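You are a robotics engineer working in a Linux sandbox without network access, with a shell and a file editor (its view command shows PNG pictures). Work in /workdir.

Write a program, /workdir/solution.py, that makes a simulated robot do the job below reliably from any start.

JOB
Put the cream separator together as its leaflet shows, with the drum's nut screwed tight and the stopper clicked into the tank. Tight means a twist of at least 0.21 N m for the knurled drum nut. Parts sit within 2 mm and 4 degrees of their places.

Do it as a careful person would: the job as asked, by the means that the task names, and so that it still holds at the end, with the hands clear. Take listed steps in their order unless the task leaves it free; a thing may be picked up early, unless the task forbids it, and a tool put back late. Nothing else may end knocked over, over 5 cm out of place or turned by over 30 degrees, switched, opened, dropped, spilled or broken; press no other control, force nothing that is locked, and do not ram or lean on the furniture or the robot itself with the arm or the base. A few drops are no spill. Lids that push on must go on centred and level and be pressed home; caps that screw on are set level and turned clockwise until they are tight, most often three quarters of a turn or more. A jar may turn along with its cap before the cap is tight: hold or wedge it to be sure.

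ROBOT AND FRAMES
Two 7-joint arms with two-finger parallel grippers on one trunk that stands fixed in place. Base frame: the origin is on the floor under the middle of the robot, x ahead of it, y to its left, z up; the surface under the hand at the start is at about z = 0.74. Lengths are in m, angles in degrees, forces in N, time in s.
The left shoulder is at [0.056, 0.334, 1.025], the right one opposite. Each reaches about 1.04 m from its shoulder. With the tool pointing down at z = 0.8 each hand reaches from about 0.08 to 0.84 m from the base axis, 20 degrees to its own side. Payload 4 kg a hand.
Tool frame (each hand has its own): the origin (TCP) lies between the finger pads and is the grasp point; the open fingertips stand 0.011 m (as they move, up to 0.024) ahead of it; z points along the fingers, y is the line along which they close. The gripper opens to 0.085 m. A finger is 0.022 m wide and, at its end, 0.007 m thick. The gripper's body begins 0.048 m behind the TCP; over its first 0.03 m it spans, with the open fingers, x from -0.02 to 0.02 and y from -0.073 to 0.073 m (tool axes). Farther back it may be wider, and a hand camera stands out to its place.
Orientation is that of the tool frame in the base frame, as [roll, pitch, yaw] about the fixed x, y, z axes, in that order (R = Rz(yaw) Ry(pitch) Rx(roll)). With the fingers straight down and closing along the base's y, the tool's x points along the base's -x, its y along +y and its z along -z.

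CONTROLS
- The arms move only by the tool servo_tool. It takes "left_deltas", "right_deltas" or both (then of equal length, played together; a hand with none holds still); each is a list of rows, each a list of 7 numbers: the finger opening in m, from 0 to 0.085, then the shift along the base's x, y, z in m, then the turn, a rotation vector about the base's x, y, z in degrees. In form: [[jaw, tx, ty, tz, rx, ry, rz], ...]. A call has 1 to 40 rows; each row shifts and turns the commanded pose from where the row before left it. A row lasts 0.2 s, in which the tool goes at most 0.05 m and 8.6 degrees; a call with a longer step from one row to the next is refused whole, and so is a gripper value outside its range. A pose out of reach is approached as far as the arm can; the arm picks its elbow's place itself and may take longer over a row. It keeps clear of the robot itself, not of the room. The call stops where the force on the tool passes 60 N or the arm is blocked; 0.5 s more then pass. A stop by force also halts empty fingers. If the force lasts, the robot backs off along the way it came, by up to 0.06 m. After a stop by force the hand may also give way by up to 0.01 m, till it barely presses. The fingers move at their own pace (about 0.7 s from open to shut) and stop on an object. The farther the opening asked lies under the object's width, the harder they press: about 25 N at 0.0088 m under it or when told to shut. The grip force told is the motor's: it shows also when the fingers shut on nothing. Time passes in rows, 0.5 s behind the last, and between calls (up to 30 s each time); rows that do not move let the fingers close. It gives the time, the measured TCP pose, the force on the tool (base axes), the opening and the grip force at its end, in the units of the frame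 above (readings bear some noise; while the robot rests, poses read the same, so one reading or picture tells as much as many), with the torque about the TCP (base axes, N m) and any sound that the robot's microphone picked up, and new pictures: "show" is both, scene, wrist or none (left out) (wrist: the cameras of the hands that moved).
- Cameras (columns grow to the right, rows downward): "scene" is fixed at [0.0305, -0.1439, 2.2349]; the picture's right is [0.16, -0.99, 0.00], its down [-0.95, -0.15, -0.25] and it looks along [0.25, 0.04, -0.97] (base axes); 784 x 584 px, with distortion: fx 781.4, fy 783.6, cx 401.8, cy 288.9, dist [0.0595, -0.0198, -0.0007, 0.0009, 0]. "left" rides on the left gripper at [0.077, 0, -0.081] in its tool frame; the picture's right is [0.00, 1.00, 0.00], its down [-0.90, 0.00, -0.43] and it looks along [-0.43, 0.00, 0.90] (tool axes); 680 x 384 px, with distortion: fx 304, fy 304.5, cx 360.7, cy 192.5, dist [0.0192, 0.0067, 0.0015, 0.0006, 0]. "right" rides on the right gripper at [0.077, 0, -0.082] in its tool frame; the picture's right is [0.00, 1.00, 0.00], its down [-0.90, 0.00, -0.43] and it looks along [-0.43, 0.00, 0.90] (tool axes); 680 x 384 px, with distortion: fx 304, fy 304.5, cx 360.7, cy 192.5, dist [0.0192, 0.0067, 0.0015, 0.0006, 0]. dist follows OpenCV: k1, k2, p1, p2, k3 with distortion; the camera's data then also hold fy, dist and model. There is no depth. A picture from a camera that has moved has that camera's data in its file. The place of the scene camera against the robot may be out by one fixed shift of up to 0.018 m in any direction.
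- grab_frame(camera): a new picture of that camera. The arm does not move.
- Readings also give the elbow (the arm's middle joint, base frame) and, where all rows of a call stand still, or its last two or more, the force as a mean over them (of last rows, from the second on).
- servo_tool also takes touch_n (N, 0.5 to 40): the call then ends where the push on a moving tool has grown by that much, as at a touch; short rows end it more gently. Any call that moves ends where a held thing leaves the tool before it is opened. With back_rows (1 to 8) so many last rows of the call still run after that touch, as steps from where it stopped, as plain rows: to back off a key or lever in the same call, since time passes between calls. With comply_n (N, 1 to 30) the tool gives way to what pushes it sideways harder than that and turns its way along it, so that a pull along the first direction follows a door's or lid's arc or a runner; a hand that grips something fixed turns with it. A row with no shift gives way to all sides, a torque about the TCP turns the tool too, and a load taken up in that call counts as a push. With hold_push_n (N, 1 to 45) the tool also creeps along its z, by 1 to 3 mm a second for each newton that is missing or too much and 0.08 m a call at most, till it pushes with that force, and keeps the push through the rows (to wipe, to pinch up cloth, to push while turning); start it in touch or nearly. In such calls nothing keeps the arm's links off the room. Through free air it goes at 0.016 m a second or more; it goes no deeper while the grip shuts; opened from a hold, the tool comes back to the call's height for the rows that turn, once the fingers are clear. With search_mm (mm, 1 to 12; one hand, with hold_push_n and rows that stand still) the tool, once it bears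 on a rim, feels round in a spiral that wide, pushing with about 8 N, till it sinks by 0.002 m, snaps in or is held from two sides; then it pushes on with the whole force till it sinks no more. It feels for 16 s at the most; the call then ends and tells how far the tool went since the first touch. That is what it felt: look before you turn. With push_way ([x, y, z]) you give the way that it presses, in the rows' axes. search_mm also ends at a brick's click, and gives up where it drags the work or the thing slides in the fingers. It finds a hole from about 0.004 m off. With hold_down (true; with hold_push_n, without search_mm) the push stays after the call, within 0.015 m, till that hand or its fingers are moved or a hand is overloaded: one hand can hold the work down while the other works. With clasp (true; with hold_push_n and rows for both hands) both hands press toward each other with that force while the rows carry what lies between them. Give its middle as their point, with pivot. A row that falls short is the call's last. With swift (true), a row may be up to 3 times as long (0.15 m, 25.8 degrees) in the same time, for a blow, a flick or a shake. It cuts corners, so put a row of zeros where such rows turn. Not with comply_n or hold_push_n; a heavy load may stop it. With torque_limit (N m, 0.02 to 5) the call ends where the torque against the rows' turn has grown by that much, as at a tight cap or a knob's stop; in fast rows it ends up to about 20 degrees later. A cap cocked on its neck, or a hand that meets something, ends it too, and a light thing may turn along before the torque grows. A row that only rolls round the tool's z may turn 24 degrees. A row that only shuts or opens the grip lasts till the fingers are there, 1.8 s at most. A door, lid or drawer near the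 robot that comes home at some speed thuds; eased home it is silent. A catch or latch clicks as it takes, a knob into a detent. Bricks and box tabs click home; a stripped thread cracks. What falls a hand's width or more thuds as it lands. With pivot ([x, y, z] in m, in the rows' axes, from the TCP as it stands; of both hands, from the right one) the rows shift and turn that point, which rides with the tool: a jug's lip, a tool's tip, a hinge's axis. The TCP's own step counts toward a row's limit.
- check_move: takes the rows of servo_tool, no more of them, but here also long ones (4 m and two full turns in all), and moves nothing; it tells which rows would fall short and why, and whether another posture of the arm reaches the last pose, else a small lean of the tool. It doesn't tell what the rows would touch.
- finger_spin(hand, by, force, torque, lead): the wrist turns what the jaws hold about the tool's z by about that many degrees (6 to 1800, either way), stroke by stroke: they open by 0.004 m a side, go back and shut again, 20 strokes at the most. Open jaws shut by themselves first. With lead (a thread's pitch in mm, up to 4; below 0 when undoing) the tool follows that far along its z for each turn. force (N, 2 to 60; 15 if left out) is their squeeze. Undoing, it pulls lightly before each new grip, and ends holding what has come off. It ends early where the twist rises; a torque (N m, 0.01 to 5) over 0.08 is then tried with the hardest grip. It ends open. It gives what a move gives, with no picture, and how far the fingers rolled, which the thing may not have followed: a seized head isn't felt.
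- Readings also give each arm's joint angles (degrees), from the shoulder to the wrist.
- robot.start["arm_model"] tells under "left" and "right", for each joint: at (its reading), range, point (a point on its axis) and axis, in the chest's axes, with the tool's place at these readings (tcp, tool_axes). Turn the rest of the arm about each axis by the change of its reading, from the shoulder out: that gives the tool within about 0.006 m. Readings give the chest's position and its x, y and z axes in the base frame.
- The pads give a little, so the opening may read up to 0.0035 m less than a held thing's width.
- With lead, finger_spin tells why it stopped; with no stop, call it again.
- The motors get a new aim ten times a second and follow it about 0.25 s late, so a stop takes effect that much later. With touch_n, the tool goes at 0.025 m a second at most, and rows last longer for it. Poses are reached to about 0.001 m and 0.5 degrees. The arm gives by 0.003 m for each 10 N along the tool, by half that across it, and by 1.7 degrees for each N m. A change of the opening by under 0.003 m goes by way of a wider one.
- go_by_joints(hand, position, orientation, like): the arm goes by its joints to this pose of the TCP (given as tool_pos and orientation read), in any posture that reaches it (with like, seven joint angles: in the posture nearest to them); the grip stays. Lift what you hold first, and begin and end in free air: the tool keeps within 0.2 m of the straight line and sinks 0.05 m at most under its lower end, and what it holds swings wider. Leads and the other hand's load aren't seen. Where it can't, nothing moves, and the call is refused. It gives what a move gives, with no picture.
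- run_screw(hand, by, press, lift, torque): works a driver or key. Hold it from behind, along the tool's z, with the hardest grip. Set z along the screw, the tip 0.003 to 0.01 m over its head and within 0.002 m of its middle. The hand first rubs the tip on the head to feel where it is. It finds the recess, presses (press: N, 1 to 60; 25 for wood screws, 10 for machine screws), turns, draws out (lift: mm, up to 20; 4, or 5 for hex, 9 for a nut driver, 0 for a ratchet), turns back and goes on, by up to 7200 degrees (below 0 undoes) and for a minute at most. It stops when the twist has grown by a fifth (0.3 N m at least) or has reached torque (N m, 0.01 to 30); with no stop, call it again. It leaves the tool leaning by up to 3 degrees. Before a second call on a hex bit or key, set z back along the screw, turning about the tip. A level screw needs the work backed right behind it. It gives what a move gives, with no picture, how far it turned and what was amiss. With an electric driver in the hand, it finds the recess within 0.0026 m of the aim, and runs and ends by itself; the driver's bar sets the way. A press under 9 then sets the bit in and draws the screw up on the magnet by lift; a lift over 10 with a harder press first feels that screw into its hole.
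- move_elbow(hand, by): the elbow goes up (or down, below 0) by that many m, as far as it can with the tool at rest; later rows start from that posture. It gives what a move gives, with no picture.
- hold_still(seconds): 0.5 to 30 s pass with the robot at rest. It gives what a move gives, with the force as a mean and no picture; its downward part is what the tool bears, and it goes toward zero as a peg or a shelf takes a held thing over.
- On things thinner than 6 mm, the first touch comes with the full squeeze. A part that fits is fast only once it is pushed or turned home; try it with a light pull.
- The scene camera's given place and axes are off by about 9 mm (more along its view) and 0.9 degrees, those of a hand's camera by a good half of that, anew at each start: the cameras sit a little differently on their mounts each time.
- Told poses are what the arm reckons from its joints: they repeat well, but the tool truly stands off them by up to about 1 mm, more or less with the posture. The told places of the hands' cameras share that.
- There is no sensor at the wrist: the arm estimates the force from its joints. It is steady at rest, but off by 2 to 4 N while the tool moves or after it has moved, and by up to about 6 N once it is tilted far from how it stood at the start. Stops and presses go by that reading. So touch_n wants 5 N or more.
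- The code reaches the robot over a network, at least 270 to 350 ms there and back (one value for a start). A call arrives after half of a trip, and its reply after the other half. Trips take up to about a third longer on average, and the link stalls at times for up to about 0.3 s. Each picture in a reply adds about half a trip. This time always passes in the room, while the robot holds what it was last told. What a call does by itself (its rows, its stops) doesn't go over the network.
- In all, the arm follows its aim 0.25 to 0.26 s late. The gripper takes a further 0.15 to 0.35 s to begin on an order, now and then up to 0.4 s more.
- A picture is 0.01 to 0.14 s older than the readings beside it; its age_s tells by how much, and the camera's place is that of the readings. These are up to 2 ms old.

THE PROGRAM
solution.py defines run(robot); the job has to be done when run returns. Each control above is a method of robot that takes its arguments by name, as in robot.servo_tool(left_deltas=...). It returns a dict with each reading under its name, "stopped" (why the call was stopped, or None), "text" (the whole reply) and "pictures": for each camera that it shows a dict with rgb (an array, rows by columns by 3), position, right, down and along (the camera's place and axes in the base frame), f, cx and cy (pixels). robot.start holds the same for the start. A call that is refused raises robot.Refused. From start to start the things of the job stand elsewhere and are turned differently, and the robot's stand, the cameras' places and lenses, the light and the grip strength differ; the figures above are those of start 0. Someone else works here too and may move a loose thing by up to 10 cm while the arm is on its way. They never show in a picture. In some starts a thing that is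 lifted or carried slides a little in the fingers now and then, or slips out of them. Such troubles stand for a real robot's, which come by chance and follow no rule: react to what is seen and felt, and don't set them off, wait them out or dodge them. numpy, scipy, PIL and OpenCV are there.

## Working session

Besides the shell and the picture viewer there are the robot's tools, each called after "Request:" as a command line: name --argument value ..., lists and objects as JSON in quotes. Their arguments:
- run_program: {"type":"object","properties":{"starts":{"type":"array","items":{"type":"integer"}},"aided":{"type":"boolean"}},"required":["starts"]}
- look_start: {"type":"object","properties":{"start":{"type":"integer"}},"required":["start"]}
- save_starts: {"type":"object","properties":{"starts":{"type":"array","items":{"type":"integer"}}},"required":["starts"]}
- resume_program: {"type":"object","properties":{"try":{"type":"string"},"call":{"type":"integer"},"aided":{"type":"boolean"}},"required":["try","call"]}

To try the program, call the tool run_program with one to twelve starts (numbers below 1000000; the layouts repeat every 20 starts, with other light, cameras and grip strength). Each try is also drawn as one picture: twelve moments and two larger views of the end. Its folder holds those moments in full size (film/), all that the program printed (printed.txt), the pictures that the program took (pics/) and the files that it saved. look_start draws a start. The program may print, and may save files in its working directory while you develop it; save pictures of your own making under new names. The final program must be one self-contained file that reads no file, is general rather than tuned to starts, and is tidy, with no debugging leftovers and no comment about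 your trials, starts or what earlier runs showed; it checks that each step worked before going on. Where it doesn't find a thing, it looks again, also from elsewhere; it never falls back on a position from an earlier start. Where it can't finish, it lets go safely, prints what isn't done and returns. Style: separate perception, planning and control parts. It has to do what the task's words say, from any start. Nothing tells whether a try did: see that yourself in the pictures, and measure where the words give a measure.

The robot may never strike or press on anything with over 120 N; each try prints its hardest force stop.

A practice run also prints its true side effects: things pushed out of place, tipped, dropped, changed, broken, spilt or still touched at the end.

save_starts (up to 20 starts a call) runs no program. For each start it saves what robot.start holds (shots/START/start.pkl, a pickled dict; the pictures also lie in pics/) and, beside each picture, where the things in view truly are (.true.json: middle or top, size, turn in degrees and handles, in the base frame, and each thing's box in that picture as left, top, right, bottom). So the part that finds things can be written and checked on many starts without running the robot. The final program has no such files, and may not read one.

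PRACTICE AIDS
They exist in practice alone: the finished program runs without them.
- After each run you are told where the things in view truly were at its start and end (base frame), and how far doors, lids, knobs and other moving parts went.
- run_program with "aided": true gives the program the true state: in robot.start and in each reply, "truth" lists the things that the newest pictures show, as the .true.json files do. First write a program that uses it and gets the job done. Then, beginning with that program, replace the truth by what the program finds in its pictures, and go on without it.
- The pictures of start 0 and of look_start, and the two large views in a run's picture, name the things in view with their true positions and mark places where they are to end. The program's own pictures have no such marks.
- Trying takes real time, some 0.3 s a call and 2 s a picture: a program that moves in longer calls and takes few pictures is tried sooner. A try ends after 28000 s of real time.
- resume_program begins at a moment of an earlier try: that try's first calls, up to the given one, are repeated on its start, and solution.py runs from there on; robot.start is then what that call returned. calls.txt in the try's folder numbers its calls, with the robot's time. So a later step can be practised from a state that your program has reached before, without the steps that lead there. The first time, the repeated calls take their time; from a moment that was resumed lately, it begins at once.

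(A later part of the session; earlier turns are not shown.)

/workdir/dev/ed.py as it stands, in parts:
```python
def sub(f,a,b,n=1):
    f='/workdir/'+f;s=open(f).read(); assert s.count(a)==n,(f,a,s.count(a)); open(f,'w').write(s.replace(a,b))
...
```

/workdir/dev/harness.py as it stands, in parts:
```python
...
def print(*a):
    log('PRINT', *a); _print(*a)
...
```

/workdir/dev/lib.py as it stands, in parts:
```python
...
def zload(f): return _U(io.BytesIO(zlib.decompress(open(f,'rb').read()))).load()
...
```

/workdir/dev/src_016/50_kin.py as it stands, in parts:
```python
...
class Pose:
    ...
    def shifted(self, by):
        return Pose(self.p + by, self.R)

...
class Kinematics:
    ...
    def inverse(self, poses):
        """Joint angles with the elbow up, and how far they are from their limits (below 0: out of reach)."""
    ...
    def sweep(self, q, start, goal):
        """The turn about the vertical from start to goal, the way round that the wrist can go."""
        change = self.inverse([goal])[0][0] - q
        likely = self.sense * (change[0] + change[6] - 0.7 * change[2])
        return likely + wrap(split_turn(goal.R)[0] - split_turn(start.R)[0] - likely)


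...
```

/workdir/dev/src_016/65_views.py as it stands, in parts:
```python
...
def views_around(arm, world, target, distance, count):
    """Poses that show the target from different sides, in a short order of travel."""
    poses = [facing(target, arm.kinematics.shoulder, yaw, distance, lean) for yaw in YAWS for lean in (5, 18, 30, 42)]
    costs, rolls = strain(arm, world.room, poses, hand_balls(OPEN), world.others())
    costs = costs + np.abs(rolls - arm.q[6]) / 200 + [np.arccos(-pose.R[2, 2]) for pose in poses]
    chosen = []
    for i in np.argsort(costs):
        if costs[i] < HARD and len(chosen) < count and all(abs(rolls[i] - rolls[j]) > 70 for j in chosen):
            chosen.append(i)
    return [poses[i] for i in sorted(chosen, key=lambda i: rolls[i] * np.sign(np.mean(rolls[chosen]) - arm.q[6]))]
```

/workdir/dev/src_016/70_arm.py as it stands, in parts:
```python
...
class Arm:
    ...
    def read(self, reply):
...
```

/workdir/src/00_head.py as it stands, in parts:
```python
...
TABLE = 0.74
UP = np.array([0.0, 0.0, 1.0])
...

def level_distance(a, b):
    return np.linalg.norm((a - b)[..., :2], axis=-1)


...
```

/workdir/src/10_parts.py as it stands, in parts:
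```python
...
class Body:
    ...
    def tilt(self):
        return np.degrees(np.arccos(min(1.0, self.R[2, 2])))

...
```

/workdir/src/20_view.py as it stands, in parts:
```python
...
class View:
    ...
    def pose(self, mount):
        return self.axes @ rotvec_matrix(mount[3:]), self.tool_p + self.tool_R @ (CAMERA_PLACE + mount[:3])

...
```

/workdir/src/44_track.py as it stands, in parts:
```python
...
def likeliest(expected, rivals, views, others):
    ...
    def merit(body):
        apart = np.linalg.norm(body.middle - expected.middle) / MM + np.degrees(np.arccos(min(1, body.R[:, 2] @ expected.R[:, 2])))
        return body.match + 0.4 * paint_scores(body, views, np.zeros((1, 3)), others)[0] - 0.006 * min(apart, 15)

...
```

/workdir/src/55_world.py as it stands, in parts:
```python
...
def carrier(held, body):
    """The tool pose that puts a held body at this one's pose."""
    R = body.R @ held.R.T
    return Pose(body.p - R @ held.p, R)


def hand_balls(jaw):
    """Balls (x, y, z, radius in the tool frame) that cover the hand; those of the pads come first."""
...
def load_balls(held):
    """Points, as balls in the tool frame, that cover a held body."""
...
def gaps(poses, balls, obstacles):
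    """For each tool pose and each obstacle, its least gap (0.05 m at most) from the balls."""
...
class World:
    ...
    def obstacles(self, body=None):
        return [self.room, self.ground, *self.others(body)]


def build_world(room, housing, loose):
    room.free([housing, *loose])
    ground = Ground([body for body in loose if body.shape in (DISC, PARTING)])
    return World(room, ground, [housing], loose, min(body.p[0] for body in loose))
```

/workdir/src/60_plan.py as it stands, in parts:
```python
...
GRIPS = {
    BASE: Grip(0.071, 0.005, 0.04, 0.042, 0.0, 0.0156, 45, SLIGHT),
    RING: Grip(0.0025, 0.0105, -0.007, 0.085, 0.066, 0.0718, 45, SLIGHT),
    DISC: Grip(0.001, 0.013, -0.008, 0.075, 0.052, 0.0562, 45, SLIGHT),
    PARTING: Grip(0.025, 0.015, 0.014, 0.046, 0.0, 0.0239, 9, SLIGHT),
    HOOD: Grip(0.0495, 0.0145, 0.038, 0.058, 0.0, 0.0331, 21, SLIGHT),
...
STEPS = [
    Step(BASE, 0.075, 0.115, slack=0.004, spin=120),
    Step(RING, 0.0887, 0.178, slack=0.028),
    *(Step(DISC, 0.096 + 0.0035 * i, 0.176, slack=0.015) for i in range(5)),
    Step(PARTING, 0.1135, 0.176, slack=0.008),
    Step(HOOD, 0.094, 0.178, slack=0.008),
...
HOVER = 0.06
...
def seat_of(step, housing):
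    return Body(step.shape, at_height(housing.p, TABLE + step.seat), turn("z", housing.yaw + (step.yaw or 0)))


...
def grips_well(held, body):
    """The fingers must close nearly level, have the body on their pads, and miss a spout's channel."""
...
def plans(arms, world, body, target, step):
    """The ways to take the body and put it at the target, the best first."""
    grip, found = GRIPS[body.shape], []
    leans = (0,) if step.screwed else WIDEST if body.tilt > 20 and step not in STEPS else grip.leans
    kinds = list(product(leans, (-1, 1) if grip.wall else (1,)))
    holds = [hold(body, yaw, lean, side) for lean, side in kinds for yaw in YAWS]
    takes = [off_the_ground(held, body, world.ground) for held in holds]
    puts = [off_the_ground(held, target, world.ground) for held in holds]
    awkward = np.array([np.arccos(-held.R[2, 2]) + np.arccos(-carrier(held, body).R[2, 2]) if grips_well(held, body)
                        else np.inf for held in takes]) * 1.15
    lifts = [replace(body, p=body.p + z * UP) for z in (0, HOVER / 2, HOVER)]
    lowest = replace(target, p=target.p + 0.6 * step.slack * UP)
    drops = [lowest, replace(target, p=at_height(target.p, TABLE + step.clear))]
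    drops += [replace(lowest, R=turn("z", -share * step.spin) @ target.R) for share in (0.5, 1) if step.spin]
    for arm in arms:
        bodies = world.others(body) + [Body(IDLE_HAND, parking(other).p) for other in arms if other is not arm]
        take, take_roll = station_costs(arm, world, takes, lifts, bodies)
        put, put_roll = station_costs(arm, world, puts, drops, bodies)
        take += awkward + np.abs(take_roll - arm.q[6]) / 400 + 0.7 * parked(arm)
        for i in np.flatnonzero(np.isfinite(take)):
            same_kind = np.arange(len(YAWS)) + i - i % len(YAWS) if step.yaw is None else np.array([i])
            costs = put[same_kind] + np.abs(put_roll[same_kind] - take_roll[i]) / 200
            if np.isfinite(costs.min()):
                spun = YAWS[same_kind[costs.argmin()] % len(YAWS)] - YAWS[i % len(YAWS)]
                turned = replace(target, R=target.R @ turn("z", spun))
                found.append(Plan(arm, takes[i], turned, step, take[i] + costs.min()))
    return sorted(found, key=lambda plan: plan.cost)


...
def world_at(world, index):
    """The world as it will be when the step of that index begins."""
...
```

```bash
cd /workdir; cat src/80_job.py
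```

```text
# ----------------------------------------------------------------------------------------------
# Control: the job
# ----------------------------------------------------------------------------------------------

SEARCH_ORDER = (TANK, BLUE, YELLOW, CHAMBER, RING, FLOAT, NUT, STOPPER, HOOD, BASE, PARTING, DISC)
NUT_PITCH, NUT_TWIST = 1.5, 0.33


class Job:
    def __init__(self, robot):
        self.arms = [Arm(robot, side) for side in SIDES]
        self.arm, self.world, self.part = self.arms[0], None, None

    # Moving about

    def travel(self, goal, look=True):
        """Takes the working arm to the goal by a clear route, and gives the view from there."""
        arm, world = self.arm, self.world
        balls, bodies, pace = hand_balls(max(arm.jaw, arm.width)), world.obstacles(), 0.045
        if arm.held:
            balls, bodies = np.vstack([balls, load_balls(arm.held)]), world.obstacles(self.part)
            pace = 0.025 if arm.held.shape is TANK else 0.035
        bodies += [Body(IDLE_HAND, other.pose.p) for other in self.arms if other is not arm]
        drifted = abs(arm.q[2] - arm.kinematics.swivel) > 30 and not arm.held
        poses = None if drifted else route(arm.kinematics, arm.q, world.room, bodies, balls, arm.aim, goal, pace)
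        if not poses:
            arm.swing(arm.aim)
            poses = route(arm.kinematics, arm.q, world.room, bodies, balls, arm.aim, goal, pace)
        if not poses:
            raise Setback("there is no clear way for the hand")
        arrived = arm.follow([*poses, goal], show="wrist") if look else arm.follow(poses)
        self.check_grip()
        if not arrived:
            raise Setback("the hand was stopped on its way")
        return arm.view() if look else None

    def use(self, arm):
        """Makes this the working arm, with the other one parked."""
        if arm is not self.arm and not parked(self.arm):
            self.travel(parking(self.arm), look=False)
        self.arm = arm

    def check_grip(self):
        arm = self.arm
        if arm.held and not GRIPS[arm.held.shape].holds(arm.width):
            arm.held = None
            raise Setback("it is no longer between the fingers")

    # Looking

    def survey(self):
        """Calibrates both cameras on the housing, and finds the room and the parts."""
        seen = {arm: [arm.view()] for arm in self.arms}
        for views in seen.values():
            learn_table(views[0])
        housing = spot_housing([views[0] for views in seen.values()])
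        self.arms[1].swing(parking(self.arms[1]))
        self.arm.swing(overviews(self.arm)[0])
        for arm, views in seen.items():
            for again in (False, True):
                views += [arm.look(pose) for pose in overviews(arm, again)]
                if not housing or housing.match < CLOSE_MATCH:
                    housing = spot_housing(views[1:])
                if housing:
                    views += [arm.look(pose) for pose in housing_views(arm, housing, again)]
                    housing = calibrate(views, housing)
                if housing and housing.match > GOOD_MATCH:
                    break
            else:
                raise Unfinished("the housing wasn't found")
            arm.axis = housing.p
            views.append(arm.look(parking(arm)))
        views = [view for views in seen.values() for view in views]
        housing = aim_lugs(replace(housing, p=np.mean([arm.axis for arm in self.arms], 0)), views)
        room, loose = Room(views), []
        for shape in SEARCH_ORDER:
            loose += find(shape, views, room.tiles(), [housing, *loose], count=sum(step.shape is shape for step in STEPS))
        self.world = build_world(room, housing, loose)
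        for shape in SEARCH_ORDER:
            while sum(body.shape is shape for body in loose) < sum(step.shape is shape for step in STEPS):
                loose.append(self.search_table(shape))

    def look_around(self, target, distance, count):
        """Views of the target from several sides, by the working arm if it reaches."""
        for arm in sorted(self.arms, key=lambda arm: arm is not self.arm):
            poses = views_around(arm, self.world, target, distance, count)
            if len(poses) > 1:
                self.use(arm)
                arm.jaw = OPEN
                return [self.travel(pose) for pose in poses]
        return []

    def find_in(self, shape, views, tiles):
        others = self.world.others(self.part)
        found = find(shape, views, tiles, others, heights=sorted({TABLE, BOARD, *RESTS.get(shape, ())}))
        return found[0] if found else None

    def search_table(self, shape):
        """Looks the whole table over for a part."""
        for again in (True, False):
            views = []
            for arm in sorted(self.arms, key=lambda arm: arm is not self.arm):
                self.use(arm)
                arm.jaw = OPEN
                for pose in overviews(arm, again):
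                    with suppress(Setback):
                        views.append(self.travel(pose))
            if body := self.find_in(shape, views, self.world.room.tiles()):
                return body
        raise Unfinished(f"the {shape.name} wasn't found")

    def search(self, near):
        """Finds the part being worked on again, first about that place."""
        views = self.look_around(at_height(near, TABLE + 0.02), 0.24, 3)
        shape = self.part.shape
        self.note(self.find_in(shape, views, self.world.room.tiles(near, 0.18)) or self.search_table(shape))

    def note(self, body):
        """Records a new pose of the part being worked on."""
        self.part.p, self.part.R = body.p, body.R

    # Handling one part

    def take(self, planner):
        """Grips and lifts the part, by the plan and for the step that the planner gives for where it lies."""
        body, grip = self.part, GRIPS[self.part.shape]
        for _ in range(4):
            plan = planner()
            self.use(plan.arm)
            arm = self.arm
            arm.jaw = grip.opening
            view = self.travel(carrier(plan.held, body).shifted(HOVER * UP))
            seen = refind(body, [view], self.world.others(body))
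            if not seen:
                self.search(body.p)
                continue
            moved = np.linalg.norm(seen.p - body.p) > 0.005
            self.note(seen)
            if not moved:
                break
        else:
            raise Setback("it doesn't stay where it is seen")
        grasp = carrier(plan.held, body)
        arm.trim(grasp.shifted(HOVER * UP))
        if arm.feel((grasp.p[2] - arm.pose.p[2]) * UP, pace=0.005) and arm.pose.p[2] > grasp.p[2] + 0.002:
            raise Setback("the fingers met something on their way down")
        arm.trim(grasp)
        arm.set_jaw(grip.shut)
        arm.held = plan.held
        self.check_grip()
        arm.move(arm.aim.shifted(HOVER * UP), pace=0.012)
        self.check_grip()
        return plan

    def align(self, target, view):
        """Brings the held part, as the camera shows it in the fingers, to the target."""
        arm, grip = self.arm, GRIPS[target.shape]
        for _ in range(4):
            seen = find_held(arm.load, view, arm.pose.p + grip.ahead * arm.pose.R[:, 2], grip.swing)
            if seen.match < CLOSE_MATCH:
                raise Setback("it isn't seen in the fingers")
            arm.held = in_hand(seen, arm.pose)
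            goal = carrier(arm.held, target)
            settled = np.linalg.norm(seen.p - target.p) < 0.003 and seen.tilt < 2
            arm.trim(goal)
            if settled:
                return
            view = arm.look()
            self.check_grip()

    def lower(self, target, step, feel_about):
        """Lets the held part down until it bears; tells whether it is deep enough."""
        arm = self.arm

        def height():
            return arm.load.p[2] - target.p[2]

        def sink():
            arm.feel(-(height() + 0.005) * UP, pace=0.003)

        sink()
        resting = step.slack + 0.008 * (step.shape is BASE)
        if feel_about and height() > resting:
            arm.follow([arm.aim] * 3, hold_push_n=8, search_mm=4, push_way=[0, 0, -1])
            sink()
        if step.shape is BASE and height() < resting:
            for _ in range(round(step.spin / 24)):
                if height() > step.slack:
                    self.twist(24, 6, push=6)
        self.check_grip()
        return height() < step.slack

    def twist(self, degrees, rows, push):
        """Turns the held part clockwise about its axis while pressing it down."""
        arm, load = self.arm, carried(self.arm.held, self.arm.aim)
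        poses = [carrier(arm.held, replace(load, R=turn("z", -degrees * (i + 1) / rows) @ load.R)) for i in range(rows)]
        arm.follow(poses, hold_push_n=push, push_way=[0, 0, -1])

    def screw_down(self, target, step):
        """Starts the nut on its thread, then turns it until it is tight."""
        arm = self.arm
        self.twist(step.spin, 19, push=4)
        over = carrier(arm.held, target)
        arm.held = None
        for turns in range(10):
            arm.spin(360, force=15, torque=NUT_TWIST, lead=NUT_PITCH)
            if arm.stopped and "torque" in arm.stopped:
                return
            arm.move(Pose(over.p + max(0.0025, 0.007 - turns * NUT_PITCH * MM) * UP, arm.aim.R))
        raise Setback("it doesn't get tight")

    def click_in(self):
        """Presses the stopper until it has been heard to snap."""
        for force in (15, 25, 35):
            if any("snap" in sound or "click" in sound for sound in self.arm.sounds):
                return
            self.arm.feel(-0.012 * UP, pace=0.002, force=force)
        print("The stopper is pressed home, but no click was heard.")

    def put(self, target, step):
        """Sets the held part at the target and lets go."""
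        arm = self.arm
        over = replace(target, p=at_height(target.p, TABLE + step.clear))
        for attempt in range(4):
            self.align(over, self.travel(carrier(arm.held, over)))
            arm.sounds.clear()
            if self.lower(target, step, feel_about=attempt > 0):
                break
            arm.move(arm.aim.shifted((over.p[2] - arm.load.p[2]) * UP), pace=0.015)
        else:
            raise Setback("it doesn't go down to its place")
        if step.screwed:
            self.screw_down(target, step)
        if step.shape is STOPPER and step in STEPS:
            self.click_in()
        self.note(target)
        arm.held = None
        arm.set_jaw(GRIPS[step.shape].opening)

    def check_set_down(self, target):
        """Draws the hand back and looks whether the part is at its target."""
        arm, others = self.arm, self.world.others(self.part)
        views = [arm.look(arm.aim.shifted(HOVER * UP), pace=0.02)]
        seen = find_set_down(target, views, others)
        if not (in_place(seen, target) and shows_lines(seen, views, others)):
            views += self.look_around(target.world(target.shape.height * UP), 0.12, 2)
            seen = find_set_down(target, views, others)
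        if seen.match > CLOSE_MATCH:
            self.note(seen)
        if not in_place(seen, target):
            raise Setback("it isn't seen in its place")

    def move_part(self, body, planner):
        """Takes the part where the planner says, with further attempts after setbacks."""
        self.part = body
        for _ in range(5):
            try:
                plan = self.take(planner)
                on_stack = plan.step in STEPS
                target = replace(plan.target, p=at_height(self.arm.axis, plan.target.p[2])) if on_stack else plan.target
                self.put(target, plan.step)
                self.check_set_down(target)
                return plan
            except Setback as setback:
                print(f"{body.shape.name}: {setback}; trying again")
                self.recover()
        raise Unfinished(f"the {body.shape.name} couldn't be put in its place")

    def recover(self):
        """Frees the hand and finds the part again."""
        where = self.arm.pose.p
        self.let_go()
        self.search(where)

    def let_go(self):
        """Puts a held part back where it was taken, and lifts the open hand clear."""
        arm = self.arm
        if arm.held:
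            with suppress(Setback):
                self.travel(carrier(arm.held, self.part).shifted(HOVER * UP), look=False)
            arm.feel(-(arm.pose.p[2] - TABLE) * UP, pace=0.004)
            arm.held = None
        if self.part:
            arm.set_jaw(GRIPS[self.part.shape].opening)
            arm.move(arm.aim.shifted(HOVER * UP), pace=0.02)

    # The steps

    def make_room(self, body):
        """Sets a part aside if its step would be hard or barred from where it lies."""
        def planner():
            if plan := set_aside(self.arms, self.world, body):
                return plan
            raise Unfinished(f"there is no way to take the {body.shape.name}")

        cost = hardship(self.arms, self.world, body)
        if cost == np.inf or (cost > HARD and set_aside(self.arms, self.world, body)):
            self.move_part(body, planner)

    def do_step(self, step):
        world = self.world
        body = next(body for body in world.loose if body.shape is step.shape)
        if step.shape is BLUE:
            for other in [other for other in world.loose if other.shape in (FLOAT, STOPPER)]:
                self.make_room(other)

        def planner():
            plan = choose(self.arms, world, body, seat_of(step, world.stack[0]), step)
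            if not plan or plan.cost > HARD:
                plan = set_aside(self.arms, world, body) or plan
            if not plan:
                raise Unfinished(f"there is no way to take the {body.shape.name}")
            return plan

        for _ in range(3):
            if self.move_part(body, planner).step is step:
                world.loose.remove(body)
                world.stack.append(seat_of(step, world.stack[0]))
                return
        raise Unfinished(f"the {body.shape.name} can't be brought to its place")

    def finish(self):
        self.part = None
        with suppress(Setback):
            self.travel(parking(self.arm), look=False)


def run(robot):
    job = Job(robot)
    try:
        job.survey()
        for step in STEPS:
            job.do_step(step)
    except (Unfinished, Setback, robot.Refused) as reason:
        done = len(job.world.stack) - 1 if job.world else 0
        print(f"Stopped: {reason}. Not done: {', '.join(step.shape.name for step in STEPS[done:])}.")
        job.let_go()
    if job.world:
        job.finish()
```

```bash
cd /workdir; cat dev/build.sh; cat dev/harness.py 2>/dev/null; ls dev; cat dev/drops.py; cat dev/lib.py; cat dev/t28.py; cat dev/ed.py
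```

```text
#!/bin/bash
# usage: dev/build.sh [RESUME_STATE|-] [STOP] [extra.py]
cd /workdir; cat src/*.py dev/harness.py > solution.py
R=${1:--}; if [ "$R" = "-" ]; then echo "RESUME = None" >> solution.py; else echo "RESUME = '/workdir/$R'" >> solution.py; fi
echo "STOP = ${2:-99}" >> solution.py
[ -n "$3" ] && cat $3 >> solution.py
python -m py_compile solution.py && echo built


# ---- dev harness ----
import pickle, time, sys, traceback, zlib, io
np.set_printoptions(precision=1, suppress=True, linewidth=200)
_LOG = open('log.txt', 'w')
_S = dict(calls=0, t=0.0, n=0, job=None, truth=[])
_TN = {'drum base': BASE, 'red sealing ring': RING, 'cone disc': DISC, 'white parting disc': PARTING, 'drum hood': HOOD, 'blue skim milk spout': BLUE, 'yellow cream spout': YELLOW, 'white float chamber': CHAMBER, 'red float': FLOAT, 'milk tank': TANK, 'knurled drum nut': NUT, 'tank stopper': STOPPER}
_SH = {s.name: s for s in (HOUSING, *_TN.values())}
def log(*a):
    _LOG.write(f"{_S['calls']:3d} {_S['t']:5.0f} " + ' '.join(str(x) for x in a) + '\n'); _LOG.flush()
_print = print
def print(*a):
    log('PRINT', *a); _print(*a)
def _truth(b):
    o = []
    for t in _S['truth']:
        if _TN.get(t['name']) is b.shape:
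            c = np.array(t['centre'], float)
            if b.shape in (BLUE, YELLOW): c -= 0.0355 * heading(float(t['yaw']))
            e = b.middle - c
            o.append((np.linalg.norm(e), f"err{e*1000} ttilt{t['tilt']}" + (f" yerr{wrap(b.yaw-t['yaw']):.1f}" if b.shape.lines.size else '')))
    return min(o)[1] if o else ''
def _b(b): return 'None' if b is None else f"{b.shape.name} {b.p*1000} tilt{b.tilt:.1f} yaw{b.yaw:.1f} m{b.match:.2f} {_truth(b)}"
class _Robot:
    def __init__(s, r): s._r = r; s.start = r.start; s.Refused = r.Refused
    def __getattr__(s, k):
        f = getattr(s._r, k)
        def g(**kw):
            d = f(**kw); _S['calls'] += 1; _S['t'] = d.get('t', _S['t'])
            if d.get('truth'): _S['truth'] = d['truth']
            side = kw.get('hand') or ('left' if 'left_deltas' in kw else 'right')
            extra = [l for l in d['text'].split('\n') if not l.startswith(('t:', 'left', 'right', 'chest', 'stopped'))]
            if d['stopped'] or extra or k != 'servo_tool' or 'hold_push_n' in kw:
                log('   ', k, side, {a: b for a, b in kw.items() if a in ('touch_n', 'hold_push_n', 'search_mm', 'by')}, np.array(d[side + '_tool_pos']) * 1000, 'w%.1f' % (d[side + '_gripper_width'] * 1000), (d['stopped'] or '')[:110], *[e[:160] for e in extra])
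            return d
        return g
class _P(pickle.Pickler):
    def persistent_id(s, o):
        if isinstance(o, Shape): return o.name
        if isinstance(o, _Robot): return 'robot'
    def reducer_override(s, o):
        if isinstance(o, type) and o.__name__ in globals() and globals()[o.__name__] is o and o.__module__ == Job.__module__: return (eval, (f"__import__('builtins')._G['{o.__name__}']",))
        return NotImplemented
class _U(pickle.Unpickler):
    def persistent_load(s, k): return _S['robot'] if k == 'robot' else _SH[k]
import builtins; builtins._G = globals()
def _dump(o, name):
    f = io.BytesIO(); _P(f).dump(o); open(name, 'wb').write(zlib.compress(f.getvalue(), 1))
def _load(name): return _U(io.BytesIO(zlib.decompress(open(name, 'rb').read()))).load()
_view = Arm.view
def _v(s):
    v = _view(s); _S['n'] += 1; v.n = _S['n']; j = _S['job']
    _dump(dict(pic=s.reply['pictures'][s.side], p=s.pose.p, R=s.pose.R, w=s.width, mount=s.camera.mount, hue=s.camera.table_hue, side=s.side, truth=s.reply.get('truth'), held=s.held, axis=s.axis,
               part=j.part, stack=j.world and j.world.stack, loose=j.world and j.world.loose), 'view%03d.z' % v.n)
    return v
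Arm.view = _v
def _wrap(name, fmt):
    f = globals()[name]
    def g(*a, **k):
        r = f(*a, **k); log(name, fmt(r, *a)); return r
    globals()[name] = g
_ns = lambda vs: 'v' + ','.join(str(v.n) for v in vs)
_wrap('refind', lambda r, b, vs, o: f"{_ns(vs)} {_b(r)} d{(r.p-b.p)*1000 if r else ''}")
def _fh(r, e, v, pads, *a):
    j = _S['job']; h = in_hand(r, Pose(v.tool_p, v.tool_R)); h0 = in_hand(e, Pose(v.tool_p, v.tool_R))
    return f"v{v.n} {_b(r)} dhand{(h.p-h0.p)*1000} w{j.arm.width*1000:.1f}"
_wrap('find_held', _fh)
_wrap('find_set_down', lambda r, t, vs, o: f"{_ns(vs)} {_b(r)} d{(r.p-t.p)*1000} {'ok' if in_place(r, t) else 'BAD'}")
_wrap('calibrate', lambda r, vs, h: f"{_b(r)} mount{vs[0].camera.mount[:3]*1000}{np.degrees(vs[0].camera.mount[3:])}")
_wrap('aim_lugs', lambda r, *a: _b(r))
_wrap('find', lambda r, sh, vs, *a: f"{sh.name} {len(vs)}v " + ' '.join(f"{b.p*1000}m{b.match:.2f}" + (f't{b.tilt:.0f}' if b.tilt > 1 else '') for b in r))
def _pl(p, b):
    if not p: return 'None'
    g = carrier(p.held, b)
    return f"{b.shape.name} {p.arm.side} cost{p.cost:.1f} lean{np.degrees(np.arcsin(-g.R[2,0])):.0f} yaw{split_turn(g.R)[0]:.0f}>{split_turn(carrier(p.held,p.target).R)[0]:.0f} to{p.target.p*1000}"
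_wrap('choose', lambda r, arms, w, b, *a: _pl(r, b))
_lower = Job.lower
def _l(s, target, step, feel_about):
    e0 = s.arm.load.p - target.p; r = _lower(s, target, step, feel_about)
    log('lower', r, 'from', e0 * 1000, 'to', (s.arm.load.p - target.p) * 1000, 'q3 %.0f' % s.arm.q[2]); return r
Job.lower = _l
_sj = Arm.set_jaw
def _j(s, o):
    _sj(s, o); log('jaw', '%.0f' % (o * 1000), 'w%.1f' % (s.width * 1000), s.pose.p * 1000, 'f', np.array(s.reply[s.side + '_wrist_force']))
Arm.set_jaw = _j
_cg = Job.check_grip
def _c(s):
    if s.arm.held and not GRIPS[s.arm.held.shape].holds(s.arm.width): log('LOST w%.1f' % (s.arm.width * 1000), s.arm.pose.p * 1000, s.arm.reply['text'].split('\n')[-1][:150])
    _cg(s)
Job.check_grip = _c
_do = Job.do_step
def _d(s, step):
    i = STEPS.index(step)
    if i < len(s.world.stack) - 1: return
    for a in s.arms: a.reply = {k: v for k, v in a.reply.items() if k != 'pictures'}
    _dump((s, _S['calls'], _S['n']), 'state%02d.z' % i); log('=== STEP', i, step.shape.name, 'cpu%.0f' % time.process_time())
    if i >= STOP: raise Unfinished('dev stop')
    _do(s, step)
Job.do_step = _d
_init, _survey = Job.__init__, Job.survey
def _i(s, robot):
    if RESUME:
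        j, _S['calls'], _S['n'] = _load(RESUME); s.__dict__.update(j.__dict__)
    else: _init(s, robot)
    _S['job'] = s
Job.__init__ = _i
Job.survey = lambda s: None if RESUME else _survey(s)
_run = run
def run(robot):
    _S['robot'] = _Robot(robot)
    try: _run(_S['robot'])
    except Exception: log(traceback.format_exc()); _print(traceback.format_exc()[-600:])
    log('END cpu%.0f' % time.process_time())
base.py
build.sh
collect.py
drops.py
ed.py
exp.py
g1.py
g2.py
g3.py
g4.py
g5.py
g6.py
geo.py
harness.py
kin.py
lg.sh
lib.py
lib0.py
mont.py
src_016
sv.py
t1.py
t10.py
t11.py
t12.py
t13.py
t14.py
t15.py
t16.py
t2.py
t20.py
t21.py
t22.py
t23.py
t24.py
t25.py
t26.py
t26s.py
t27.py
t28.py
t3.py
t4.py
t5.py
t6.py
t7.py
t8.py
t9.py
def _run(robot):
    job = Job(robot); job.survey(); w = job.world
    rng = np.random.default_rng(int(abs(w.stack[0].p[0]) * 1e7) % 9999)
    log('ground', w.ground.p * 1000, azimuth(w.ground.R[:, 0]))
    todo = [(s, b) for s, b in zip([s for s in STEPS if s.shape is DISC], [b for b in w.loose if b.shape is DISC])][:3]
    todo += [(s, next(b for b in w.loose if b.shape is s.shape)) for s in STEPS if s.shape is not DISC and (rng.random() < .6 or s.shape in (STOPPER, RING))]
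    todo.sort(key=lambda x: STEPS.index(x[0]))
    for step, body in todo:
        job.part = body
        try:
            plan = choose(job.arms, w, body, seat_of(step, w.stack[0]), step)
            if not plan: continue
            job.search = lambda near: (_ for _ in ()).throw(Setback('not there'))
            job.take(lambda: plan); arm = job.arm
            goal = carrier(arm.held, replace(plan.target, p=at_height(plan.target.p, TABLE + step.clear)))
            balls = np.vstack([hand_balls(arm.width), load_balls(arm.held)])
            P = route(arm.kinematics, arm.q, w.room, w.obstacles(body), balls, arm.aim, goal, .035)
            k = int(rng.random() ** 1.5 * len(P) * .8); P = P[:k + 4]; rows = []
            for i, pose in enumerate(P):
                rows.append([float(v) for v in (arm.jaw if i < k else GRIPS[body.shape].opening, *(pose.p - arm.aim.p), *Rotation.from_matrix(pose.R @ arm.aim.R.T).as_rotvec(degrees=True))]); arm.aim = pose
            where = carried(arm.held, P[min(k + 1, len(P) - 1)]).p
            arm.held = None; arm.jaw = GRIPS[body.shape].opening
            arm.read(robot.servo_tool(left_deltas=rows) if arm.side == 'left' else robot.servo_tool(right_deltas=rows)); arm.aim = arm.pose
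            arm.set_jaw(arm.jaw); arm.move(arm.aim.shifted(.05 * UP))
            w.loose.remove(body)
            V = job.look_around(at_height(where, TABLE + .02), .24, 3)
            T = [t for v in V for t in v.truth if _TN.get(t['name']) is body.shape]
            T = [t for t in T if all(np.linalg.norm(np.array(t['centre']) - o.middle) > .004 for o in w.loose if o.shape is body.shape)]
            if not T: log('DROP', body.shape.name, 'v' + ','.join(str(v.n) for v in V), 'unseen', where * 1000); continue
            t = min(T, key=lambda t: np.linalg.norm(t['centre'] - where)); c = np.array(t['centre'])
            body.p = c - UP * body.shape.height / 2 - (.0355 * heading(float(t['yaw'])) if body.shape.lines.size else 0); body.R = turn('z', t['yaw']); w.loose.append(body)
            V += job.look_around(c, .14, 3)
            log('DROP v' + ','.join(str(v.n) for v in V), '|', body.shape.name, '|', *(where * 1000).round(), '|', *(c * 1000), '|', t['tilt'], *t['foot_top_z'])
        except Setback as e:
            log('setback', e); job.let_go()
_view2 = Arm.view
def _v2(s):
    v = _view2(s); v.truth = s.reply.get('truth') or []; return v
Arm.view = _v2
import glob,pickle,json,sys,time
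for _f in sorted(glob.glob('/workdir/src/*.py')): exec(compile(open(_f).read(),_f,'exec'))
np.set_printoptions(precision=1,suppress=True,linewidth=170)
def start(i): return pickle.load(open(f'/workdir/shots/{i}/start.pkl','rb'))
def view_of(d,side,cam=None):
    return View(d['pictures'][side],cam or Camera(),np.array(d[side+'_tool_pos']),Rotation.from_euler('xyz',d[side+'_orientation'],degrees=True).as_matrix(),d[side+'_gripper_width'])
def pkl_view(f,cam,w=0.085):
    d=pickle.load(open(f,'rb'));v=View(d['pic'],cam,d['p'],d['R'],d.get('w',w));v.truth=d.get('truth');return v
def draw(v,bodies=(),scale=2,others=(),mask=True,gamma=.8,crop=None):
    im=cv2.resize((255*(v.rgb/255.)**gamma).astype('uint8'),None,fx=scale,fy=scale,interpolation=cv2.INTER_CUBIC)
    if mask:
        m=cv2.resize(v.free.astype('uint8'),None,fx=scale,fy=scale,interpolation=cv2.INTER_NEAREST)
        cv2.drawContours(im,cv2.findContours(m,cv2.RETR_LIST,cv2.CHAIN_APPROX_NONE)[0],-1,(255,0,255),1)
    for b in bodies:
        P,T=outline(b,v,[o for o in list(others)+list(bodies) if o is not b])
        for p in v.project(b.world(P))[v.sees(b.world(P))]: cv2.circle(im,tuple(int(x) for x in ((p+.5)*scale-.5)*16),14,(0,255,0),-1,cv2.LINE_AA,4)
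    if crop is not None:
        c=(v.project(crop[0])*scale).astype(int);r=crop[1];im=cv2.copyMakeBorder(im,r,r,r,r,0);c=np.clip(c,0,v.size*scale);im=im[c[1]:c[1]+2*r,c[0]:c[0]+2*r]
    return np.ascontiguousarray(im[::-1,::-1])
def sheet(ims,cols,out='/workdir/v/m.png',labels=None):
    ims=list(ims)
    if labels:
        for im,l in zip(ims,labels): cv2.putText(im,str(l),(4,16),0,.5,(255,255,0),1)
    ims+=[ims[0]*0]*(-len(ims)%cols)
    cv2.imwrite(out,np.vstack([np.hstack(ims[i:i+cols]) for i in range(0,len(ims),cols)])[:,:,::-1])
TN={'drum base':BASE,'red sealing ring':RING,'cone disc':DISC,'white parting disc':PARTING,'drum hood':HOOD,'blue skim milk spout':BLUE,'yellow cream spout':YELLOW,'white float chamber':CHAMBER,'red float':FLOAT,'milk tank':TANK,'knurled drum nut':NUT,'tank stopper':STOPPER}
def tbody(t):
    sh=TN[t['name']];c=np.array(t['centre'],float);c[2]=t['foot_top_z'][0]
    if sh in(BLUE,YELLOW): c-=0.0355*heading(float(t['yaw']))
    b=Body(sh,c,turn('z',t['yaw']));b.ttilt=t['tilt'];return b
def truth(i):
    seen={}
    for f in glob.glob(f'/workdir/shots/{i}/**/*.true.json',recursive=True):
        for t in json.load(open(f))['things']: seen[(t['name'],tuple(t['centre']))]=t
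    return [tbody(t) for t in seen.values() if t['name'] in TN]
SURV=sorted(glob.glob('/workdir/runs/01[34]_*/survey.pkl'))
def load_survey(f):
    d=pickle.load(open(f,'rb'));cams={k:Camera() for k in SIDES};V={}
    for k in SIDES:
        v0=view_of(d['start'],k,cams[k]);learn_table(v0)
        V[k]=[v0]+[view_of(r,k,cams[k]) for s,p,R,r in d['shots'] if s==k and np.linalg.norm(r[k+'_tool_pos']-p)<.01]
    T={}
    for r in [d['start']]+[s[3] for s in d['shots']]:
        for t in r['truth']: T[(t['name'],tuple(np.round(np.array(t['centre'])/.02)))]=t
    return d,V,list(T.values())

def cal_survey(f):
    cal=pickle.load(open('/workdir/v/cal.pkl','rb'))
    d,V,T=load_survey(f);views=[]
    for k in SIDES:
        if (f,k) not in cal: continue
        V[k][0].camera.mount=cal[f,k][0]
        for v in V[k]: v.update();v.side=k
        views+=V[k]
    H=Body(HOUSING,np.mean([cal[f,k][1] for k in SIDES if (f,k) in cal],0))
    return d,views,[tbody(t) for t in T if t['name'] in TN],H
SH={s.name:s for s in (HOUSING,BASE,RING,DISC,PARTING,HOOD,NUT,BLUE,YELLOW,CHAMBER,FLOAT,TANK,STOPPER)}
def found_of(n): return [Body(SH[a],p,R) for a,p,R in pickle.load(open(f'/workdir/v/found{n}.pkl','rb'))]
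import zlib,io,builtins
builtins._G=globals()
class _U(pickle.Unpickler):
    def persistent_load(s,k): return None if k=='robot' else SH[k]
def zload(f): return _U(io.BytesIO(zlib.decompress(open(f,'rb').read()))).load()
def zview(run,n):
    d=zload(f'/workdir/runs/{run}/view{n:03d}.z');v=View(d['pic'],Camera(d['mount'],d['hue']),d['p'],d['R'],d['w']);v.d=d;v.n=n;return v
def true_of(v,b):
    o=[]
    for t in v.d['truth'] or []:
        if TN.get(t['name']) is b.shape:
            c=np.array(t['centre'],float)
            if b.shape in (BLUE,YELLOW): c-=0.0355*heading(float(t['yaw']))
            o.append((np.linalg.norm(b.world(UP*b.shape.height/2)-c),c,t))
    return min(o,key=lambda x:x[0])[1:] if o else (None,None)
def mid(b): return b.world(UP*b.shape.height/2)
import re
def logged(pattern,key):
    for f in sorted(glob.glob(f'/workdir/runs/{pattern}/log.txt')):
        for l in open(f):
            m=re.search(key+r' v([\d,]+)',l)
            if m: yield f.split('/')[-2],[int(x) for x in m[1].split(',')],l
exec(open('/workdir/dev/lib.py').read())
for s in sys.argv[1:]:
    job=zload(f'/workdir/runs/016_start{s}/state00.z')[0];w0=job.world
    w=build_world(w0.room,w0.stack[0],w0.loose);t=time.time();o=[]
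    print(s,w.ground.p*1000,azimuth(w.ground.R[:,0]))
    for i,step in enumerate(STEPS):
        L=world_at(w,i);b=next(b for b in L.loose if b.shape is step.shape);p=choose(job.arms,L,b,seat_of(step,w.stack[0]),step)
        o.append('None' if not p else '%s%.1f/%.0f'%(p.arm.side[0],p.cost,np.degrees(np.arccos(-p.held.R[2,2]))))
    print(' '.join(o),round(time.time()-t))
def sub(f,a,b,n=1):
    f='/workdir/'+f;s=open(f).read(); assert s.count(a)==n,(f,a,s.count(a)); open(f,'w').write(s.replace(a,b))
def cut(f,a,b,new):
    """replace from the start of a up to the start of b (None: end)"""
    f='/workdir/'+f;s=open(f).read();i=s.index(a);j=len(s) if b is None else s.index(b,i+1);open(f,'w').write(s[:i]+new+s[j:])
```

```bash
cd /workdir; export OMP_NUM_THREADS=1 OPENBLAS_NUM_THREADS=1
cat > /tmp/e.py <<'E'
exec(open('/workdir/dev/ed.py').read())
sub('src/00_head.py','def level_distance(a, b):','''def angle_between(a, b):
    """Degrees between two unit vectors."""
    return np.degrees(np.arccos(np.clip(a @ b, -1, 1)))


def level_distance(a, b):''')
sub('src/10_parts.py','np.degrees(np.arccos(min(1.0, self.R[2, 2])))','angle_between(self.R[:, 2], UP)')
sub('src/44_track.py','np.degrees(np.arccos(min(1, body.R[:, 2] @ expected.R[:, 2])))','angle_between(body.R[:, 2], expected.R[:, 2])')
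sub('src/60_plan.py','''np.array([np.arccos(-held.R[2, 2]) + np.arccos(-carrier(held, body).R[2, 2]) if grips_well(held, body)
                        else np.inf for held in takes]) * 1.15''','''np.array([angle_between(held.R[2], -UP) + angle_between(carrier(held, body).R[2], -UP)
                        if grips_well(held, body) else np.inf for held in takes]) / 50''')
sub('src/65_views.py','[np.arccos(-pose.R[2, 2]) for pose in poses]','[angle_between(pose.R[:, 2], -UP) / 57 for pose in poses]')
E
python /tmp/e.py; (python dev/t28.py 16 18 19 > /tmp/a.txt 2>&1 &  python dev/t28.py 40 41 42 > /tmp/b.txt 2>&1; wait); cat /tmp/a.txt /tmp/b.txt
```

```text
/workdir/dev/t28.py:8: RuntimeWarning: invalid value encountered in arccos
  o.append('None' if not p else '%s%.1f/%.0f'%(p.arm.side[0],p.cost,np.degrees(np.arccos(-p.held.R[2,2]))))
16 [479.8 294.2 749.5] 6.5
r0.7/nan l0.8/0 r0.8/0 l1.6/10 l1.5/10 l0.7/0 l0.8/0 l0.7/0 l0.7/0 r1.0/0 r1.5/0 r0.9/0 r1.4/nan r0.7/0 r0.8/0 r1.5/15 14
18 [412.9 230.2 749.5] 0.0
r0.7/0 l0.8/0 r0.8/0 r1.6/18 r1.2/10 l1.2/0 l1.0/0 r0.7/0 l0.7/0 r0.7/nan r1.7/0 r1.1/0 r1.3/0 l0.7/0 r0.8/0 r1.4/15 16
19 [418.3 281.5 749.5] -7.499999999999999
r0.7/0 l0.8/0 r0.7/0 r1.6/18 l1.0/0 l2.0/10 l1.2/0 r0.8/0 l0.7/0 r0.7/0 r1.9/0 r1.4/0 r1.1/nan l0.7/0 r0.7/0 r1.5/15 17
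/workdir/dev/t28.py:8: RuntimeWarning: invalid value encountered in arccos
  o.append('None' if not p else '%s%.1f/%.0f'%(p.arm.side[0],p.cost,np.degrees(np.arccos(-p.held.R[2,2]))))
40 [415.2 240.9 749.5] 0.0
r0.8/0 l0.8/0 r1.3/10 r0.8/0 r1.6/18 l1.2/0 l1.1/0 r0.7/0 l0.7/0 r0.8/0 l1.8/0 r1.1/0 r0.8/0 l0.7/0 r0.7/0 r1.4/15 15
41 [552.8 264.2 749.5] -2.0
l0.9/0 l0.8/0 l0.9/0 l0.8/0 l0.8/0 l0.8/0 l0.7/0 l0.8/0 l1.1/0 r0.9/nan r1.4/0 None r1.0/0 r1.4/15 r0.9/0 r1.9/25 15
42 [461.  174.2 749.5] -0.5
r0.8/nan l0.8/0 r1.5/18 l0.7/0 l0.8/0 r0.7/0 r0.8/0 r0.7/nan l0.8/0 r0.7/nan r1.8/0 r0.8/0 r0.7/nan l0.9/0 r0.7/0 l4.6/35 15
```

```bash
cd /workdir; export OMP_NUM_THREADS=1 OPENBLAS_NUM_THREADS=1
sed -i 's/np.degrees(np.arccos(-p.held.R\[2,2\]))/angle_between(p.held.R[2],-UP)/' dev/t28.py
cat > /tmp/t.py <<'E'
exec(open('/workdir/dev/lib.py').read())
job=zload(f'/workdir/runs/016_start41/state00.z')[0];w0=job.world
w=build_world(w0.room,w0.stack[0],w0.loose)
i=11;step=STEPS[i];L=world_at(w,i);b=next(b for b in L.loose if b.shape is step.shape)
print(b.p*1000,b.yaw,w.stack[0].p*1000,w.stack[0].yaw,w.room.right,w.room.back)
for o in L.loose: print(o.shape.name,o.p*1000)
P=plans(job.arms,L,b,seat_of(step,w.stack[0]),step);print(len(P))
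for plan in P[:12]:
    start = carrier(plan.held, b).shifted(HOVER * UP)
    goal = carrier(plan.held, plan.target).shifted((TABLE + step.clear - plan.target.p[2]) * UP)
    balls = np.vstack([hand_balls(GRIPS[b.shape].width), load_balls(plan.held)])
    k=plan.arm.kinematics;q=k.inverse([start])[0][0]
    print(plan.arm.side,plan.cost,q,k.inverse([goal])[0][0],k.sweep(q,start,goal),gaps([start,goal],balls,L.obstacles(b)).min(0)*1000)
E
python /tmp/t.py; grep -n "yellow" runs/016_start41/log.txt | head
```

```text
[ 841.7 -159.7  740. ] 1.5952191701167484 [633.6   9.7 740. ] -0.08718932165082488 -0.485 1.075
milk tank [ 747.6 -345.7  740. ]
yellow spout [ 841.7 -159.7  740. ]
float chamber [ 456.6 -316.5  740. ]
float [ 689.7 -116.4  740. ]
stopper [ 584.8 -325.6  740. ]
0
8: 18    65 find yellow spout 18v [ 841.7 -159.7  740. ]m0.80
139:207   740 === STEP 11 yellow spout cpu54
141:207   740 choose yellow spout right cost2.4 lean25 yaw-43>180 to[ 440. -140.  740.]
142:207   740 choose yellow spout left cost0.1 lean-0 yaw75>75 to[633.6   9.7 863. ]
143:209   750 refind v54 yellow spout [ 841.1 -158.2  740.4] tilt0.0 yaw1.9 m0.78 err[-0.4  0.1  0.9] ttilt0 yerr-0.1 d[-0.6  1.5  0.4]
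145:214   765 find_held v55 yellow spout [ 440.6 -139.   780.2] tilt1.3 yaw-135.2 m0.73 err[ 1.1 -0.1 -0.3] ttilt1 yerr-1.2 dhand[ 0.5 -0.4 -1.6] w5.3 ref[0. 0. 0.]m0.00
149:219   775 find_set_down v56 yellow spout [ 439.8 -139.8  740.4] tilt0.3 yaw-134.4 m0.83 err[ 1.2 -0.4  0.9] ttilt0 yerr-0.4 d[-0.2  0.2  0.4] ok
150:219   775 choose yellow spout right cost0.1 lean0 yaw181>180 to[633.6   9.7 863. ]
151:220   778 refind v57 yellow spout [ 439.2 -140.   740.6] tilt0.3 yaw-134.6 m0.84 err[ 0.6 -0.5  1.1] ttilt0 yerr-0.6 d[-0.6 -0.2  0.2]
153:227   793 find_held v58 yellow spout [634.2   9.4 918.7] tilt0.6 yaw-136.0 m0.71 err[0.2 0.1 1.2] ttilt0 yerr-1.0 dhand[-0.1  0.7 -0.2] w3.7 ref[-1.   0.7  0.6]m0.77
```

```bash
cd /workdir; dev/build.sh - 99 dev/drops.py
```

```text
built
```

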